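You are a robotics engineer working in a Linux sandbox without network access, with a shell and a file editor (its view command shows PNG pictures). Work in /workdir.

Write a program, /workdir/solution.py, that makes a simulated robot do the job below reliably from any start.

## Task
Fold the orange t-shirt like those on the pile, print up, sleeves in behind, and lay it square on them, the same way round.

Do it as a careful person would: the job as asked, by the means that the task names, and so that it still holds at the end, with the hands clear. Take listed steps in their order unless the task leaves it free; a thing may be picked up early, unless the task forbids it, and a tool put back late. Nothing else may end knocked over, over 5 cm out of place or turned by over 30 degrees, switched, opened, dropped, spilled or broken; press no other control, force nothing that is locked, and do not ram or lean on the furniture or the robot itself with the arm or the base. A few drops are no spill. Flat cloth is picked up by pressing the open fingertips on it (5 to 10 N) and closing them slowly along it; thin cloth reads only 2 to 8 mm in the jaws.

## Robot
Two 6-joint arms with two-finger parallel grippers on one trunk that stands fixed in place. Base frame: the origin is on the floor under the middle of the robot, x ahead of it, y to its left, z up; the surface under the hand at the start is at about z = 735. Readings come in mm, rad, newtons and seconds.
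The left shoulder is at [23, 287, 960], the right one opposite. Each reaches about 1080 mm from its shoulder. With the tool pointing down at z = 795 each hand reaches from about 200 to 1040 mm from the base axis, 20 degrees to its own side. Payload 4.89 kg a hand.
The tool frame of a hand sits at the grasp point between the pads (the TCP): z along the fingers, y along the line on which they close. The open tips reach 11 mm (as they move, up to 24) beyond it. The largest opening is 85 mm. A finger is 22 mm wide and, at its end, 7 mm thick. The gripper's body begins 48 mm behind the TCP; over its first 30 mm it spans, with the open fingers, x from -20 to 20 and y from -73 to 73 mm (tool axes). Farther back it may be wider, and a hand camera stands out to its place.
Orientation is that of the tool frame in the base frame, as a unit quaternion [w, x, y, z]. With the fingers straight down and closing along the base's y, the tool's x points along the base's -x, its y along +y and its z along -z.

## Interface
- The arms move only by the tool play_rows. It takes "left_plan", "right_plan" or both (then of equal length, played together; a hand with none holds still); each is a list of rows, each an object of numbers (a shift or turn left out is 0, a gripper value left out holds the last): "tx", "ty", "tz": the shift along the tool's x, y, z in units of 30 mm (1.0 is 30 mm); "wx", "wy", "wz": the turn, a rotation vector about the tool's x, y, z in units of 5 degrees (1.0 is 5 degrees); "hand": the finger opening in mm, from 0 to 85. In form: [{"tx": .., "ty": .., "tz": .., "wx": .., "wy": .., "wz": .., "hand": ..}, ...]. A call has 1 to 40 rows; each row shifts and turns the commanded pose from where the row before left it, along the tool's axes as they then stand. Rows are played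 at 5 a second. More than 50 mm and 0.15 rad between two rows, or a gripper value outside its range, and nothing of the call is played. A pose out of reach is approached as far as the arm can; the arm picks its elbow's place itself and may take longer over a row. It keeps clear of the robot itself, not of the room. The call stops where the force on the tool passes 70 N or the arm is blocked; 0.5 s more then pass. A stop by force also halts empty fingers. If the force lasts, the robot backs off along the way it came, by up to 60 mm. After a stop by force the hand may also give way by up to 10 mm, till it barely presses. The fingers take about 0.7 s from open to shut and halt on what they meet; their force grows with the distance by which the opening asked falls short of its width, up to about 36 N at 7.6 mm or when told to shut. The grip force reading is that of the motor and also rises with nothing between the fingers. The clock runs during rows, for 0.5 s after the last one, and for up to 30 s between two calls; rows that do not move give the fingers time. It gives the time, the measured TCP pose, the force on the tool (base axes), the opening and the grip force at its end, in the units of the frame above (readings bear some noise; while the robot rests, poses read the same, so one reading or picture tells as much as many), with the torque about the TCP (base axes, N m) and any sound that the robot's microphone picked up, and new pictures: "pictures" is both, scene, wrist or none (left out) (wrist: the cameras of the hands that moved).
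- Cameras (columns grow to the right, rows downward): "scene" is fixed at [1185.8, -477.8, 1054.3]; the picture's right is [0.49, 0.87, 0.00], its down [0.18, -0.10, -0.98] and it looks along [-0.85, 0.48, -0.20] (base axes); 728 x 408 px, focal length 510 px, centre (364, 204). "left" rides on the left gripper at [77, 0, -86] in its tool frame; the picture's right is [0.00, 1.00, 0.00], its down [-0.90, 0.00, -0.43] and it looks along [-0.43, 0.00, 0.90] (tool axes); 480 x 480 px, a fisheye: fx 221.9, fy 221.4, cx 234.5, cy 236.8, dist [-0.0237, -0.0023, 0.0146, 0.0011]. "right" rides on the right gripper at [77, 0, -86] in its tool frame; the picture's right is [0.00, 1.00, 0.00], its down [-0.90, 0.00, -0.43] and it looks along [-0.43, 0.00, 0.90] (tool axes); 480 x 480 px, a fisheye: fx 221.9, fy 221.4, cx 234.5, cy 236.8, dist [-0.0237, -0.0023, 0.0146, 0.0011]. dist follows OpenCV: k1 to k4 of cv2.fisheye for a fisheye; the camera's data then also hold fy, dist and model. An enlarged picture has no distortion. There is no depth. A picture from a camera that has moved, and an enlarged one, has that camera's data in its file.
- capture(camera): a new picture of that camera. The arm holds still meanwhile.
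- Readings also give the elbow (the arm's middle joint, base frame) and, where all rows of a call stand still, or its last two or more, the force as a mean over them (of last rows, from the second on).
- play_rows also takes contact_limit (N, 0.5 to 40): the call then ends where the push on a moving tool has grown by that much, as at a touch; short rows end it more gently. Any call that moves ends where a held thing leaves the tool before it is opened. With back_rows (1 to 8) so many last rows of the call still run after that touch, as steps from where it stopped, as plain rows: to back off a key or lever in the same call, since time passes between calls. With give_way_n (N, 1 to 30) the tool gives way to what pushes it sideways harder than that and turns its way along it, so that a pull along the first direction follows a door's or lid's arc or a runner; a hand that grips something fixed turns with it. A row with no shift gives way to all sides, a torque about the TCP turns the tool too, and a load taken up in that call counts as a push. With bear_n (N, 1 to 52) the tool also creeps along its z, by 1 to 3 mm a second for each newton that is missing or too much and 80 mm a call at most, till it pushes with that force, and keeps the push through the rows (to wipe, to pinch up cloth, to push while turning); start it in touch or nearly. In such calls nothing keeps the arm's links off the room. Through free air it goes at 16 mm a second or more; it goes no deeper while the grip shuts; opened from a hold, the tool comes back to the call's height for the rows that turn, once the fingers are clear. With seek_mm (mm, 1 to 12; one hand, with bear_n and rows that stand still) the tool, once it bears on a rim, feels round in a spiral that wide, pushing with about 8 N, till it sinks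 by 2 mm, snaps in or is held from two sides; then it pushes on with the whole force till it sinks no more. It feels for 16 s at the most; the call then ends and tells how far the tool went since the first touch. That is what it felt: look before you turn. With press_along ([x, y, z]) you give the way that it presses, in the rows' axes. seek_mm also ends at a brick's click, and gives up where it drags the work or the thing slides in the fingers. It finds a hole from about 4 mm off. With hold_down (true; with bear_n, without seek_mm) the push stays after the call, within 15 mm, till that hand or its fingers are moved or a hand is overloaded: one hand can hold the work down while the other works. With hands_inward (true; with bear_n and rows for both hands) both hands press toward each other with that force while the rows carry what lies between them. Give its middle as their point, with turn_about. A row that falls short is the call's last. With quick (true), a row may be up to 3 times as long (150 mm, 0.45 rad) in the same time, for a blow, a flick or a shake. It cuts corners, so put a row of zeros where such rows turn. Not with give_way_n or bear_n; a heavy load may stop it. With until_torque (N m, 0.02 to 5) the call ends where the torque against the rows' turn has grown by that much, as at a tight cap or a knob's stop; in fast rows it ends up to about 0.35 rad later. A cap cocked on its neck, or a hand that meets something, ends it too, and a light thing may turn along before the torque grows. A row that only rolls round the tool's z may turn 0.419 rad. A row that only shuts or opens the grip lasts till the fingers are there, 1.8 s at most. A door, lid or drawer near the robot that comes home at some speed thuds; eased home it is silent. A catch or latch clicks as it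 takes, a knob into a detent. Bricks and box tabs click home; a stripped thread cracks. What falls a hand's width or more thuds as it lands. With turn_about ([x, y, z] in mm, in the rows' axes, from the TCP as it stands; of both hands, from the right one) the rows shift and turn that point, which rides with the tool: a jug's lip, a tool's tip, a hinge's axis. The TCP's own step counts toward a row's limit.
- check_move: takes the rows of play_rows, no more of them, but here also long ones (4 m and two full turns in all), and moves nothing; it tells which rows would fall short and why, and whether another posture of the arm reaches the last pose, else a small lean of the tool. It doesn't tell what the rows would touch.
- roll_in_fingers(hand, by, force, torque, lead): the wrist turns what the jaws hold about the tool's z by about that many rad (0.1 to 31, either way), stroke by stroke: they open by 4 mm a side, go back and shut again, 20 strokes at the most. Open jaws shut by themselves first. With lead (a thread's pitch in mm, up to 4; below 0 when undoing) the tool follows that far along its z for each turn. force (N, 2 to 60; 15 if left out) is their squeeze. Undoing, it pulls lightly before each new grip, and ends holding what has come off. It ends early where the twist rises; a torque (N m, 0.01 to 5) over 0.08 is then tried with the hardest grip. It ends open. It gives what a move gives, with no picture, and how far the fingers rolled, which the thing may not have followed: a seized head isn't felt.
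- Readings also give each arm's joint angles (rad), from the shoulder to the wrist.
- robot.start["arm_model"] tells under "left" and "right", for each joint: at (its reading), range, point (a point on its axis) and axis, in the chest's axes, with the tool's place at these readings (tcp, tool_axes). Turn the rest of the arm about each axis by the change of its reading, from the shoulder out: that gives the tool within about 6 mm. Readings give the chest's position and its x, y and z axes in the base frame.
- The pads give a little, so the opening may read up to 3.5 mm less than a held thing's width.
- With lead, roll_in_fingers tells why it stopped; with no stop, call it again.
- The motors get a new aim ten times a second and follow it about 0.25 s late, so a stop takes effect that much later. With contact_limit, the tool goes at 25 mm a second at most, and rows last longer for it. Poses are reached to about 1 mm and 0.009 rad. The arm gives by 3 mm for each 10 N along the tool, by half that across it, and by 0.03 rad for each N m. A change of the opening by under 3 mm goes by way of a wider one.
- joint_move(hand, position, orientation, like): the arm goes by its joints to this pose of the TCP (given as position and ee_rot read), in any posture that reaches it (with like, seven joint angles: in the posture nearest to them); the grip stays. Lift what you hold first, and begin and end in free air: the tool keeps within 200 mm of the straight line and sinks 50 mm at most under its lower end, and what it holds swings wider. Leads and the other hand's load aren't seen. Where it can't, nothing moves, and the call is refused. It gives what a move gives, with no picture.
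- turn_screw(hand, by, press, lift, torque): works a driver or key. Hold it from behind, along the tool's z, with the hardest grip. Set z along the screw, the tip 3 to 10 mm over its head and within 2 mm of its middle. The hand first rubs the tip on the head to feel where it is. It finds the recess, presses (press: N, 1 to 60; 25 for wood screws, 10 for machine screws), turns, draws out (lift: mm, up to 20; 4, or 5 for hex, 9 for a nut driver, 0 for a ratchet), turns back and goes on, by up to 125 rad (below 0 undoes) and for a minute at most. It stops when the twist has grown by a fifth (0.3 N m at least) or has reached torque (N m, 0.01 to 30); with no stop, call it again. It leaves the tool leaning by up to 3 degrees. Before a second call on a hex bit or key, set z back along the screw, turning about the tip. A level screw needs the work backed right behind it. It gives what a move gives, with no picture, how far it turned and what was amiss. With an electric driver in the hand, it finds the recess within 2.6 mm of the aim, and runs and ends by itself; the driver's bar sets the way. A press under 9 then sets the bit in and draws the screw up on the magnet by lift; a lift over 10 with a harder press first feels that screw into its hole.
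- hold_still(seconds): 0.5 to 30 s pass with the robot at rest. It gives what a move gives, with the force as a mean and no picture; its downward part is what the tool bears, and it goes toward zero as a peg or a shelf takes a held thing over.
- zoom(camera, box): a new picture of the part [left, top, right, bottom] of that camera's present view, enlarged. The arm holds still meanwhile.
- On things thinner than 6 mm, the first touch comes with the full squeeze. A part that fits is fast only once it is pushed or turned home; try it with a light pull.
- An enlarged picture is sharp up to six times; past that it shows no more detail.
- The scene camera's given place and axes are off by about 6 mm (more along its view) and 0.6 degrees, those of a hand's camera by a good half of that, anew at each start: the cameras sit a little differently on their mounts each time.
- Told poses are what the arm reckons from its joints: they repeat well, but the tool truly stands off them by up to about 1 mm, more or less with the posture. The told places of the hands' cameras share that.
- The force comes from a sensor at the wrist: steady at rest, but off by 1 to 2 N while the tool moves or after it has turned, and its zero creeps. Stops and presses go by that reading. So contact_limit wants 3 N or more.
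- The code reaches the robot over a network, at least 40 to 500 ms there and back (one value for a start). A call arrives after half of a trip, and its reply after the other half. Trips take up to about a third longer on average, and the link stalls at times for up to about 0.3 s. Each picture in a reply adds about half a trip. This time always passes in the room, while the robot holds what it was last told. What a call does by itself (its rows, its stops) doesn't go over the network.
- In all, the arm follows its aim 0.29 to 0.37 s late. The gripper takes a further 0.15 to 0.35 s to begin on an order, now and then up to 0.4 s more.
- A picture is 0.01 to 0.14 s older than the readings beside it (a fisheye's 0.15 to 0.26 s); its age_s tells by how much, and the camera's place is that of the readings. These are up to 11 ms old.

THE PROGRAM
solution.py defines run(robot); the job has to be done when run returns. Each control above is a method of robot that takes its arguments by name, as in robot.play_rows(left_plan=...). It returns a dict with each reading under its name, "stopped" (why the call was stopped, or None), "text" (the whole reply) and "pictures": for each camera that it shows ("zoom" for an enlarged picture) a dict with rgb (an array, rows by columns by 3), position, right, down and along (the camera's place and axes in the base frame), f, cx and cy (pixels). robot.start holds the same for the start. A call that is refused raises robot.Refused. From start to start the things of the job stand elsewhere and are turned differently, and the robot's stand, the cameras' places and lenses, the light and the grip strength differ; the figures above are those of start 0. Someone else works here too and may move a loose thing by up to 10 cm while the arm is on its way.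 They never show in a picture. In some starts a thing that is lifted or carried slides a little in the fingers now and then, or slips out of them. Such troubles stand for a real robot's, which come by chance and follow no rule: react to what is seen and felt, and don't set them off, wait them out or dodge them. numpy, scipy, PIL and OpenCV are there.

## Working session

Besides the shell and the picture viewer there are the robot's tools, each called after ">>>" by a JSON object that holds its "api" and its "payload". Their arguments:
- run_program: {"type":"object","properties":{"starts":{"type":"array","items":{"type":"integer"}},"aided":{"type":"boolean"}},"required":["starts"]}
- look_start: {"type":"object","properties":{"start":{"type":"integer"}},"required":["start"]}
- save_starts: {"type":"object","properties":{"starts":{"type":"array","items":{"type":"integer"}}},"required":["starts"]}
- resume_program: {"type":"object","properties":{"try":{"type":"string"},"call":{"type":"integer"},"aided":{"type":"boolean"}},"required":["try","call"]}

Start 0 reads:
time: 0.0
left_position: [540.9, 146.8, 1090.9]
left_ee_rot: [0.0, 0.0, 1.0, 0.0]
left_ft_force: [0.0, 0.0, 0.0]
left_moment: [0.0, 0.0, 0.0]
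left_width: 85.2
left_grip_force: 0.2
left_joint angles: [0.272, 0.113, 0.0, 1.585, 1.696, 1.571, 0.272]
left_elbow: [103.9, 400.1, 1382.1]
right_position: [526.4, -310.4, 1065.5]
right_ee_rot: [0.0, 0.0, 1.0, 0.0]
right_ft_force: [0.0, 0.0, 0.0]
right_moment: [0.0, 0.0, 0.0]
right_width: 85.2
right_grip_force: 0.1
right_joint angles: [-0.052, -0.056, 0.0, 1.826, 1.768, 1.571, -0.052]
right_elbow: [36.1, -411.9, 1384.0]
chest position: [0.0, 0.0, 960.1]
chest axes: [[1.0, 0.0, 0.0], [0.0, 1.0, 0.0], [0.0, 0.0, 1.0]]
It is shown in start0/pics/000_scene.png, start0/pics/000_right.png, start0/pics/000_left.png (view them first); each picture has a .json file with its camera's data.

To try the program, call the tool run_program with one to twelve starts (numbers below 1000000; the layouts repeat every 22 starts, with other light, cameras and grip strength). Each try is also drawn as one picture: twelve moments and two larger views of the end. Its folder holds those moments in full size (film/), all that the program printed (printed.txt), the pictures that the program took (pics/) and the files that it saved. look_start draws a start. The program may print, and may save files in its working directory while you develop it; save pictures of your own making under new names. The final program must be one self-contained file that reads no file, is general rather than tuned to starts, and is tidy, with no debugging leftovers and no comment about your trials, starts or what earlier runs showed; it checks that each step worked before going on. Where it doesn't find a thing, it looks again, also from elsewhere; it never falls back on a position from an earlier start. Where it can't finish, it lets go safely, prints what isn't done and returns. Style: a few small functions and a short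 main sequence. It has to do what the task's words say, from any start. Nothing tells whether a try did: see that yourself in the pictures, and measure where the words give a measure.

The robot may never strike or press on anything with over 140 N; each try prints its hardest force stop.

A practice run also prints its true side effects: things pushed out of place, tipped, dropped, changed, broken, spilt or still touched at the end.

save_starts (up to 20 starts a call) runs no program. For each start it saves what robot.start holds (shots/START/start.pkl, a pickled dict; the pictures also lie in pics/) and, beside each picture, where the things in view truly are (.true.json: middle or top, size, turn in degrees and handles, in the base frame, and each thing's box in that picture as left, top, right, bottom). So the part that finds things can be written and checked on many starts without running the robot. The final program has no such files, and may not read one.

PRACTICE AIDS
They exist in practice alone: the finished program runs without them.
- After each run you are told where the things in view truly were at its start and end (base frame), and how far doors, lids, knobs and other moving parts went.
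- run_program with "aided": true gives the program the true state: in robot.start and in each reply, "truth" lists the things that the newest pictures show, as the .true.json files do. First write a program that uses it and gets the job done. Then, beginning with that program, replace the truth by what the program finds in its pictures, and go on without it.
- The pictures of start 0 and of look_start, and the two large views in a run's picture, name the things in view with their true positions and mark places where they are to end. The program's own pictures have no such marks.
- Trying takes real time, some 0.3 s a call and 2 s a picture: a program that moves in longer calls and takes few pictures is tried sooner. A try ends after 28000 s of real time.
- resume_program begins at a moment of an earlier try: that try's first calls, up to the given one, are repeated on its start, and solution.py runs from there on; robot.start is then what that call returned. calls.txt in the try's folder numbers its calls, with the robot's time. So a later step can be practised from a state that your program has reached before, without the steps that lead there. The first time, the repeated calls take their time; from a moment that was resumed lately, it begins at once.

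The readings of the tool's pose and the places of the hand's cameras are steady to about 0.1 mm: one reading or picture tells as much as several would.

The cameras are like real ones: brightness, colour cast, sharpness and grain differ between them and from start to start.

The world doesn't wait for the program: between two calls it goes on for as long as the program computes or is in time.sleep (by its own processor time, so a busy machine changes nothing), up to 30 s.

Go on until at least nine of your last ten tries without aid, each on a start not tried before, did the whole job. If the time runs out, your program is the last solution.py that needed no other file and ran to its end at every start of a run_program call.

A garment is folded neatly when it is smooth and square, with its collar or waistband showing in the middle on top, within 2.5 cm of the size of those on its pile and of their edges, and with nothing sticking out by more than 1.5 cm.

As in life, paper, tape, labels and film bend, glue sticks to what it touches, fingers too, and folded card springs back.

```bash
cd /workdir; ls -laR . | head -50; cat start0/pics/*.json; nproc; free -g
```

```text
.:
total 16
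drwxr-xr-x  4 agent agent 4096 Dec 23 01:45 .
drwxr-xr-x 22 root  root  4096 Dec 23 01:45 ..
drwxr-xr-x  2 agent agent 4096 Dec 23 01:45 pics
drwxr-xr-x  3 agent agent 4096 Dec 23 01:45 start0

./pics:
total 8
drwxr-xr-x 2 agent agent 4096 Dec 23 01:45 .
drwxr-xr-x 4 agent agent 4096 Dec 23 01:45 ..

./start0:
total 12
drwxr-xr-x 3 agent agent 4096 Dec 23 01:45 .
drwxr-xr-x 4 agent agent 4096 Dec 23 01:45 ..
drwxr-xr-x 2 agent agent 4096 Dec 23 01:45 pics

./start0/pics:
total 1188
drwxr-xr-x 2 agent agent   4096 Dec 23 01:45 .
drwxr-xr-x 3 agent agent   4096 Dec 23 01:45 ..
-rw-r--r-- 1 agent agent    269 Jan  1  1970 000_left.json
-rw-r--r-- 1 agent agent 352727 Jan  1  1970 000_left.png
-rw-r--r-- 1 agent agent    269 Jan  1  1970 000_right.json
-rw-r--r-- 1 agent agent 322859 Jan  1  1970 000_right.png
-rw-r--r-- 1 agent agent    196 Jan  1  1970 000_scene.json
-rw-r--r-- 1 agent agent 515598 Jan  1  1970 000_scene.png
{"position": [464.8, 146.6, 1177.3], "right": [-0.0014, 1.0, 0.0018], "down": [0.9024, 0.0005, 0.4308], "along": [0.4308, 0.0022, -0.9024], "f": 221.9, "cx": 234.5, "cy": 236.8, "fy": 221.4, "dist": [-0.0237, -0.0023, 0.0146, 0.0011], "model": "fisheye", "age_s": 0.24}{"position": [450.3, -310.9, 1151.3], "right": [-0.0012, 1.0, 0.0015], "down": [0.9023, 0.0004, 0.431], "along": [0.431, 0.0018, -0.9023], "f": 221.9, "cx": 234.5, "cy": 236.8, "fy": 221.4, "dist": [-0.0237, -0.0023, 0.0146, 0.0011], "model": "fisheye", "age_s": 0.231}{"position": [1185.8, -477.8, 1054.3], "right": [0.4884, 0.8726, 0.0], "down": [0.1769, -0.099, -0.9792], "along": [-0.8545, 0.4783, -0.2027], "f": 510.3, "cx": 364.0, "cy": 204.0, "age_s": 0.082}2
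               total        used        free      shared  buff/cache   available
Mem:               3           0           3           0           0           3
Swap:              0           0           0
```

View /workdir/start0/pics/000_scene.png

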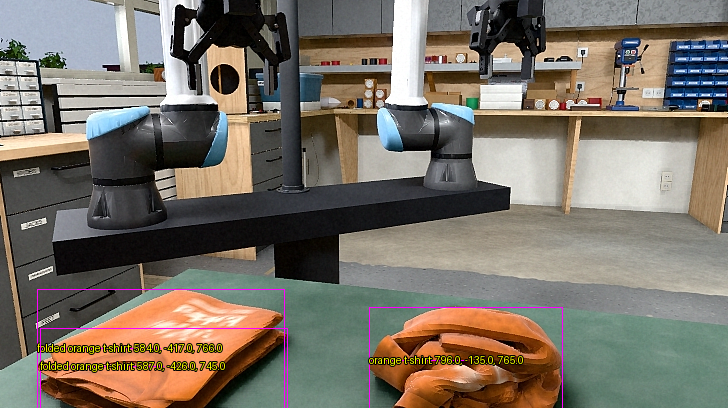

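View /workdir/start0/pics/000_left.png

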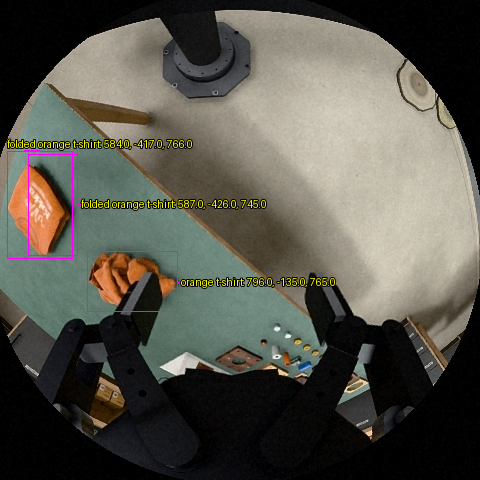

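View /workdir/start0/pics/000_right.png

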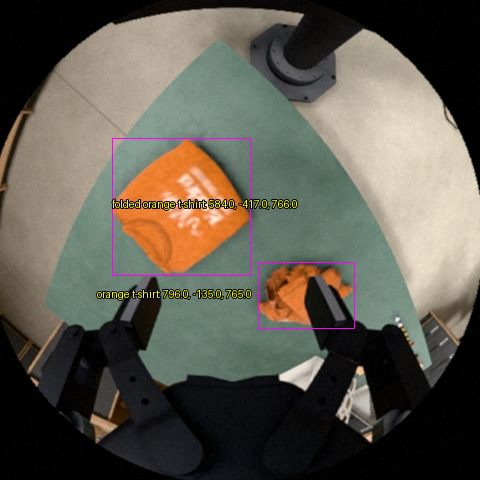

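>>> {"api": "save_starts", "payload": {"starts": [0,1,2,3,4,5,6,7,8,9,10,11,12,13,14,15,16,17,18,19]}}

```text
shots/0: start.pkl, pics/000_scene.true.json, pics/000_right.true.json, pics/000_left.true.json
shots/1: start.pkl, pics/000_scene.true.json, pics/000_right.true.json, pics/000_left.true.json
shots/2: start.pkl, pics/000_scene.true.json, pics/000_right.true.json, pics/000_left.true.json
shots/3: start.pkl, pics/000_scene.true.json, pics/000_right.true.json, pics/000_left.true.json
shots/4: start.pkl, pics/000_scene.true.json, pics/000_right.true.json, pics/000_left.true.json
shots/5: start.pkl, pics/000_scene.true.json, pics/000_right.true.json, pics/000_left.true.json
shots/6: start.pkl, pics/000_scene.true.json, pics/000_right.true.json, pics/000_left.true.json
shots/7: start.pkl, pics/000_scene.true.json, pics/000_right.true.json, pics/000_left.true.json
shots/8: start.pkl, pics/000_scene.true.json, pics/000_right.true.json, pics/000_left.true.json
shots/9: start.pkl, pics/000_scene.true.json, pics/000_right.true.json, pics/000_left.true.json
shots/10: start.pkl, pics/000_scene.true.json, pics/000_right.true.json, pics/000_left.true.json
shots/11: start.pkl, pics/000_scene.true.json, pics/000_right.true.json, pics/000_left.true.json
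shots/12: start.pkl, pics/000_scene.true.json, pics/000_right.true.json, pics/000_left.true.json
shots/13: start.pkl, pics/000_scene.true.json, pics/000_right.true.json, pics/000_left.true.json
shots/14: start.pkl, pics/000_scene.true.json, pics/000_right.true.json, pics/000_left.true.json
shots/15: start.pkl, pics/000_scene.true.json, pics/000_right.true.json, pics/000_left.true.json
shots/16: start.pkl, pics/000_scene.true.json, pics/000_right.true.json, pics/000_left.true.json
shots/17: start.pkl, pics/000_scene.true.json, pics/000_right.true.json, pics/000_left.true.json
shots/18: start.pkl, pics/000_scene.true.json, pics/000_right.true.json, pics/000_left.true.json
shots/19: start.pkl, pics/000_scene.true.json, pics/000_right.true.json, pics/000_left.true.json
```

>>> {"api": "save_starts", "payload": {"starts": [20,21,22,23]}}

```text
shots/20: start.pkl, pics/000_scene.true.json, pics/000_right.true.json, pics/000_left.true.json
shots/21: start.pkl, pics/000_scene.true.json, pics/000_right.true.json, pics/000_left.true.json
shots/22: start.pkl, pics/000_scene.true.json, pics/000_right.true.json, pics/000_left.true.json
shots/23: start.pkl, pics/000_scene.true.json, pics/000_right.true.json, pics/000_left.true.json
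```

```bash
cd /workdir; ls shots/0 shots/0/pics; cat shots/0/pics/000_right.true.json; echo; python3 -c "
import pickle,numpy as np
d=pickle.load(open('shots/0/start.pkl','rb'))
def show(d,ind=0):
    for k,v in d.items():
        if isinstance(v,dict): print(' '*ind,k,':'); show(v,ind+2)
        elif isinstance(v,np.ndarray) and v.size>20: print(' '*ind,k,v.shape,v.dtype)
        else: print(' '*ind,k,repr(v))
show(d)
"; python3 --version; pip list 2>/dev/null; which gcc g++ cc clang
```

```text
shots/0:
pics
start.pkl

shots/0/pics:
000_left.json
000_left.png
000_left.true.json
000_right.json
000_right.png
000_right.true.json
000_scene.json
000_scene.png
000_scene.true.json
{"time_s": 0.0, "things": [{"name": "orange t-shirt", "centre": [796.0, -135.0, 765.0], "corners": [[780.0, -2.0, 750.0], [724.0, -213.0, 748.0], [864.0, -232.0, 741.0], [857.0, -55.0, 744.0]], "top_z": 823.0, "own_corners": [[747.0, -71.0, 737.0], [770.0, -151.0, 740.0], [735.0, -196.0, 736.0], [806.0, -30.0, 736.0]], "lies_open": 0.17, "neck": [860.0, -214.0, 744.0], "box": [258, 262, 354, 328]}, {"name": "folded orange t-shirt", "centre": [584.0, -417.0, 766.0], "size": [215.0, 244.0, 21.0], "yaw": -143.0, "tilt": 0, "foot_top_z": [756.0, 776.0], "box": [112, 138, 250, 275]}, {"name": "folded orange t-shirt", "centre": [587.0, -426.0, 745.0], "size": [215.0, 244.0, 21.0], "yaw": -145.0, "tilt": 0, "foot_top_z": [733.0, 757.0]}]}
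 stopped None
 text 'time: 0.0\nleft_position: [540.9, 146.8, 1090.9]\nleft_ee_rot: [0.0, 0.0, 1.0, 0.0]\nleft_ft_force: [0.0, 0.0, 0.0]\nleft_moment: [0.0, 0.0, 0.0]\nleft_width: 85.2\nleft_grip_force: 0.2\nleft_joint angles: [0.272, 0.113, 0.0, 1.585, 1.696, 1.571, 0.272]\nleft_elbow: [103.9, 400.1, 1382.1]\nright_position: [526.4, -310.4, 1065.5]\nright_ee_rot: [0.0, 0.0, 1.0, 0.0]\nright_ft_force: [0.0, 0.0, 0.0]\nright_moment: [0.0, 0.0, 0.0]\nright_width: 85.2\nright_grip_force: 0.1\nright_joint angles: [-0.052, -0.056, 0.0, 1.826, 1.768, 1.571, -0.052]\nright_elbow: [36.1, -411.9, 1384.0]\nchest position: [0.0, 0.0, 960.1]\nchest axes: [[1.0, 0.0, 0.0], [0.0, 1.0, 0.0], [0.0, 0.0, 1.0]]'
 time 0.0
 left_position [540.9, 146.8, 1090.9]
 left_ee_rot [0.0, 0.0, 1.0, 0.0]
 left_ft_force [0.0, 0.0, 0.0]
 left_moment [0.0, 0.0, 0.0]
 left_width 85.2
 left_grip_force 0.2
 left_joint angles [0.272, 0.113, 0.0, 1.585, 1.696, 1.571, 0.272]
 left_elbow [103.9, 400.1, 1382.1]
 right_position [526.4, -310.4, 1065.5]
 right_ee_rot [0.0, 0.0, 1.0, 0.0]
 right_ft_force [0.0, 0.0, 0.0]
 right_moment [0.0, 0.0, 0.0]
 right_width 85.2
 right_grip_force 0.1
 right_joint angles [-0.052, -0.056, 0.0, 1.826, 1.768, 1.571, -0.052]
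 right_elbow [36.1, -411.9, 1384.0]
 chest position [0.0, 0.0, 960.1]
 chest axes [[1.0, 0.0, 0.0], [0.0, 1.0, 0.0], [0.0, 0.0, 1.0]]
 pictures :
   scene :
     position array([1185.8, -477.8, 1054.3])
     right array([0.4884, 0.8726, 0.    ])
     down array([ 0.1769, -0.099 , -0.9792])
     along array([-0.8545,  0.4783, -0.2027])
     f 510.3
     cx 364.0
     cy 204.0
     age_s 0.082
     rgb (408, 728, 3) uint8
   right :
     position array([ 450.3, -310.9, 1151.3])
     right array([-0.0012,  1.    ,  0.0015])
     down array([9.023e-01, 4.000e-04, 4.310e-01])
     along array([ 0.431 ,  0.0018, -0.9023])
     f 221.9
     cx 234.5
     cy 236.8
     fy 221.4
     dist array([-0.0237, -0.0023,  0.0146,  0.0011])
     model 'fisheye'
     age_s 0.231
     rgb (480, 480, 3) uint8
   left :
     position array([ 464.8,  146.6, 1177.3])
     right array([-0.0014,  1.    ,  0.0018])
     down array([9.024e-01, 5.000e-04, 4.308e-01])
     along array([ 0.4308,  0.0022, -0.9024])
     f 221.9
     cx 234.5
     cy 236.8
     fy 221.4
     dist array([-0.0237, -0.0023,  0.0146,  0.0011])
     model 'fisheye'
     age_s 0.24
     rgb (480, 480, 3) uint8
 arm_model :
   left :
     at [0.27175, 0.11292, 0.0, 1.58406, 1.69681, 1.57097, 0.27175]
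     range [[-2.96706, 2.96706], [-1.65806, 1.95477], [0.0, 0.0], [0.03491, 2.86234], [-1.15192, 4.76475], [-2.96706, 2.96706], [-3.05433, 3.05433]]
     point [[60.0, 420.0, 0.0], [23.0, 287.1, 0.0], [23.0, 287.1, 0.0], [104.3, 400.4, 422.3], [478.9, 296.0, 372.9], [444.8, 173.7, 372.9], [541.1, 146.9, 272.9]]
     axis [[0.0, 0.0, -1.0], [0.2684, 0.9633, 0.0], [0.0, 0.0, 0.0], [0.2684, 0.9633, 0.0], [-0.2684, -0.9633, 0.0], [0.9633, -0.2684, -0.0004], [0.0003, -0.0002, 1.0]]
     slides [False, False, False, False, False, False, False]
     tcp [541.1, 146.9, 130.8]
     tool_axes [[-1.0, -0.0001, 0.0003], [-0.0001, 1.0, 0.0002], [-0.0003, 0.0002, -1.0]]
   right :
     at [-0.05236, -0.05655, 0.0, 1.82509, 1.76854, 1.57062, -0.05253]
     range [[-2.96706, 2.96706], [-1.65806, 1.95477], [0.0, 0.0], [0.03491, 2.86234], [-1.15192, 4.76475], [-2.96706, 2.96706], [-3.05433, 3.05433]]
     point [[60.0, -420.0, 0.0], [67.2, -282.2, 0.0], [67.2, -282.2, 0.0], [36.4, -411.8, 424.3], [420.2, -431.9, 347.4], [426.8, -305.1, 347.4], [526.7, -310.3, 247.4]]
     axis [[0.0, 0.0, 1.0], [0.0524, 0.9986, 0.0], [0.0, 0.0, 0.0], [0.0524, 0.9986, 0.0], [-0.0524, -0.9986, 0.0], [-0.9986, 0.0524, -0.0001], [0.0001, 0.0001, -1.0]]
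     slides [False, False, False, False, False, False, False]
     tcp [526.7, -310.3, 105.3]
     tool_axes [[-1.0, -0.0001, -0.0001], [-0.0001, 1.0, 0.0001], [0.0001, 0.0001, -1.0]]
Python 3.13.15which: no gcc in (/usr/local/sbin:/usr/local/bin:/usr/sbin:/usr/bin:/sbin:/bin)
which: no g++ in (/usr/local/sbin:/usr/local/bin:/usr/sbin:/usr/bin:/sbin:/bin)
which: no cc in (/usr/local/sbin:/usr/local/bin:/usr/sbin:/usr/bin:/sbin:/bin)
which: no clang in (/usr/local/sbin:/usr/local/bin:/usr/sbin:/usr/bin:/sbin:/bin)
```

```bash
cd /workdir; mkdir -p v; python3 -c "
import pickle,numpy as np,cv2
for g in range(3):
    rows=[]
    for r in range(4):
        row=[]
        for c in range(2):
            s=g*8+r*2+c
            d=pickle.load(open(f'shots/{s}/start.pkl','rb'))
            im=np.hstack([d['pictures']['right']['rgb'],d['pictures']['left']['rgb']])[:,:,::-1].copy()
            cv2.putText(im,str(s),(5,30),0,1,(255,255,255),2)
            row.append(im[:400])
        rows.append(np.hstack(row))
    cv2.imwrite(f'v/starts{g}.jpg',np.vstack(rows))
"
```

```text
(no output)
```

View /workdir/v/starts0.jpg

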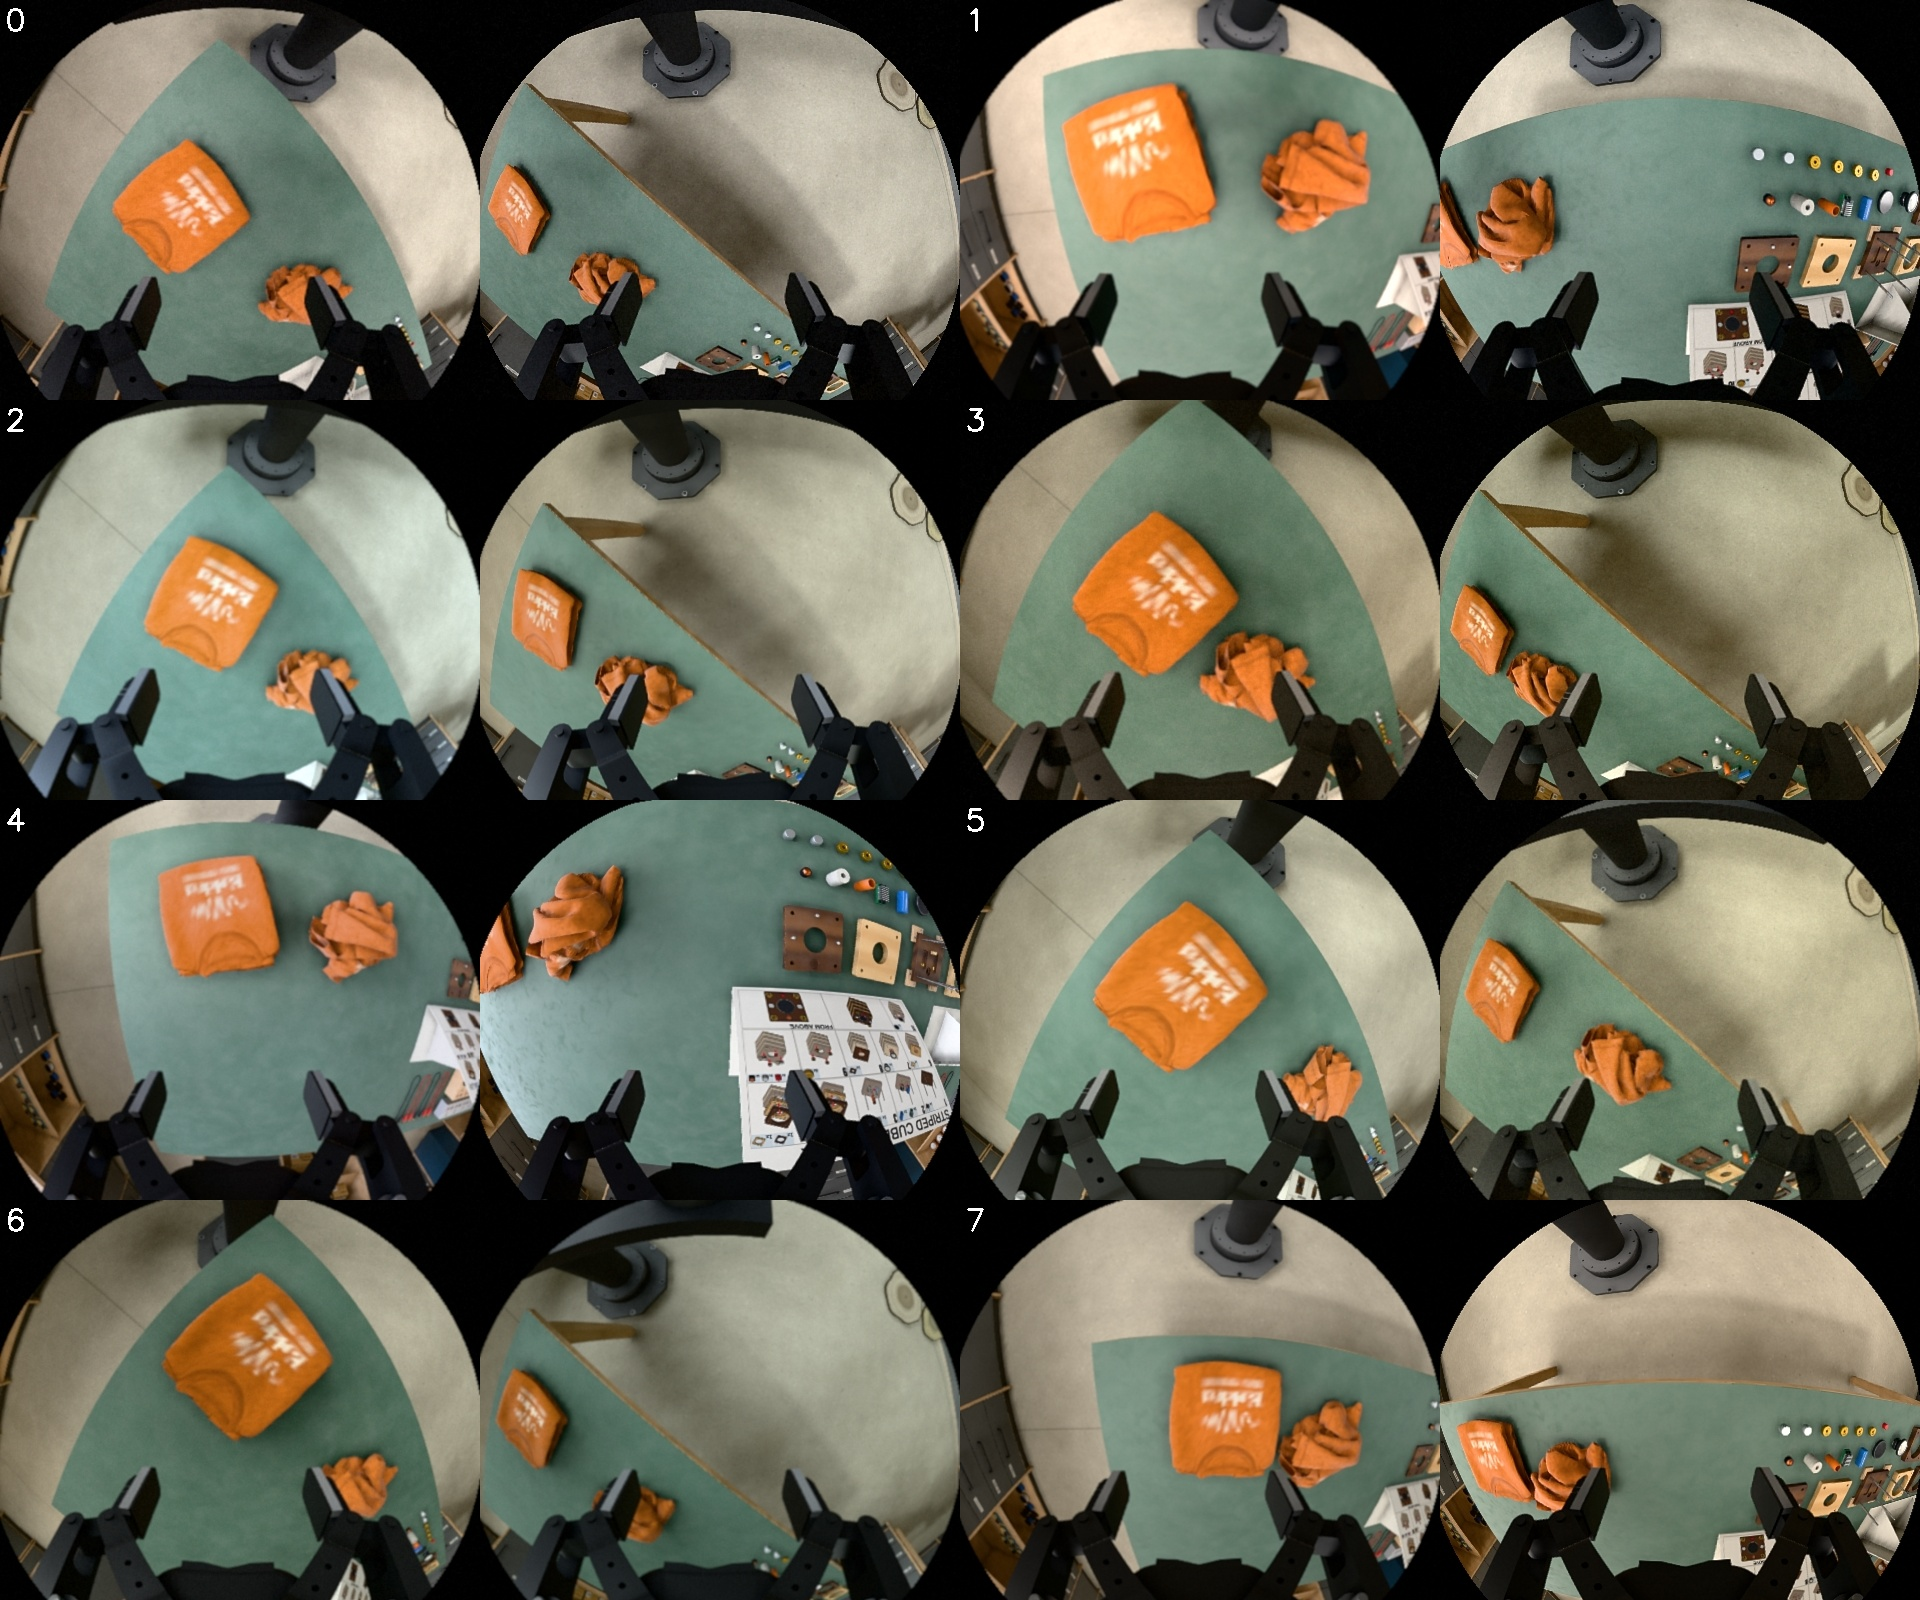

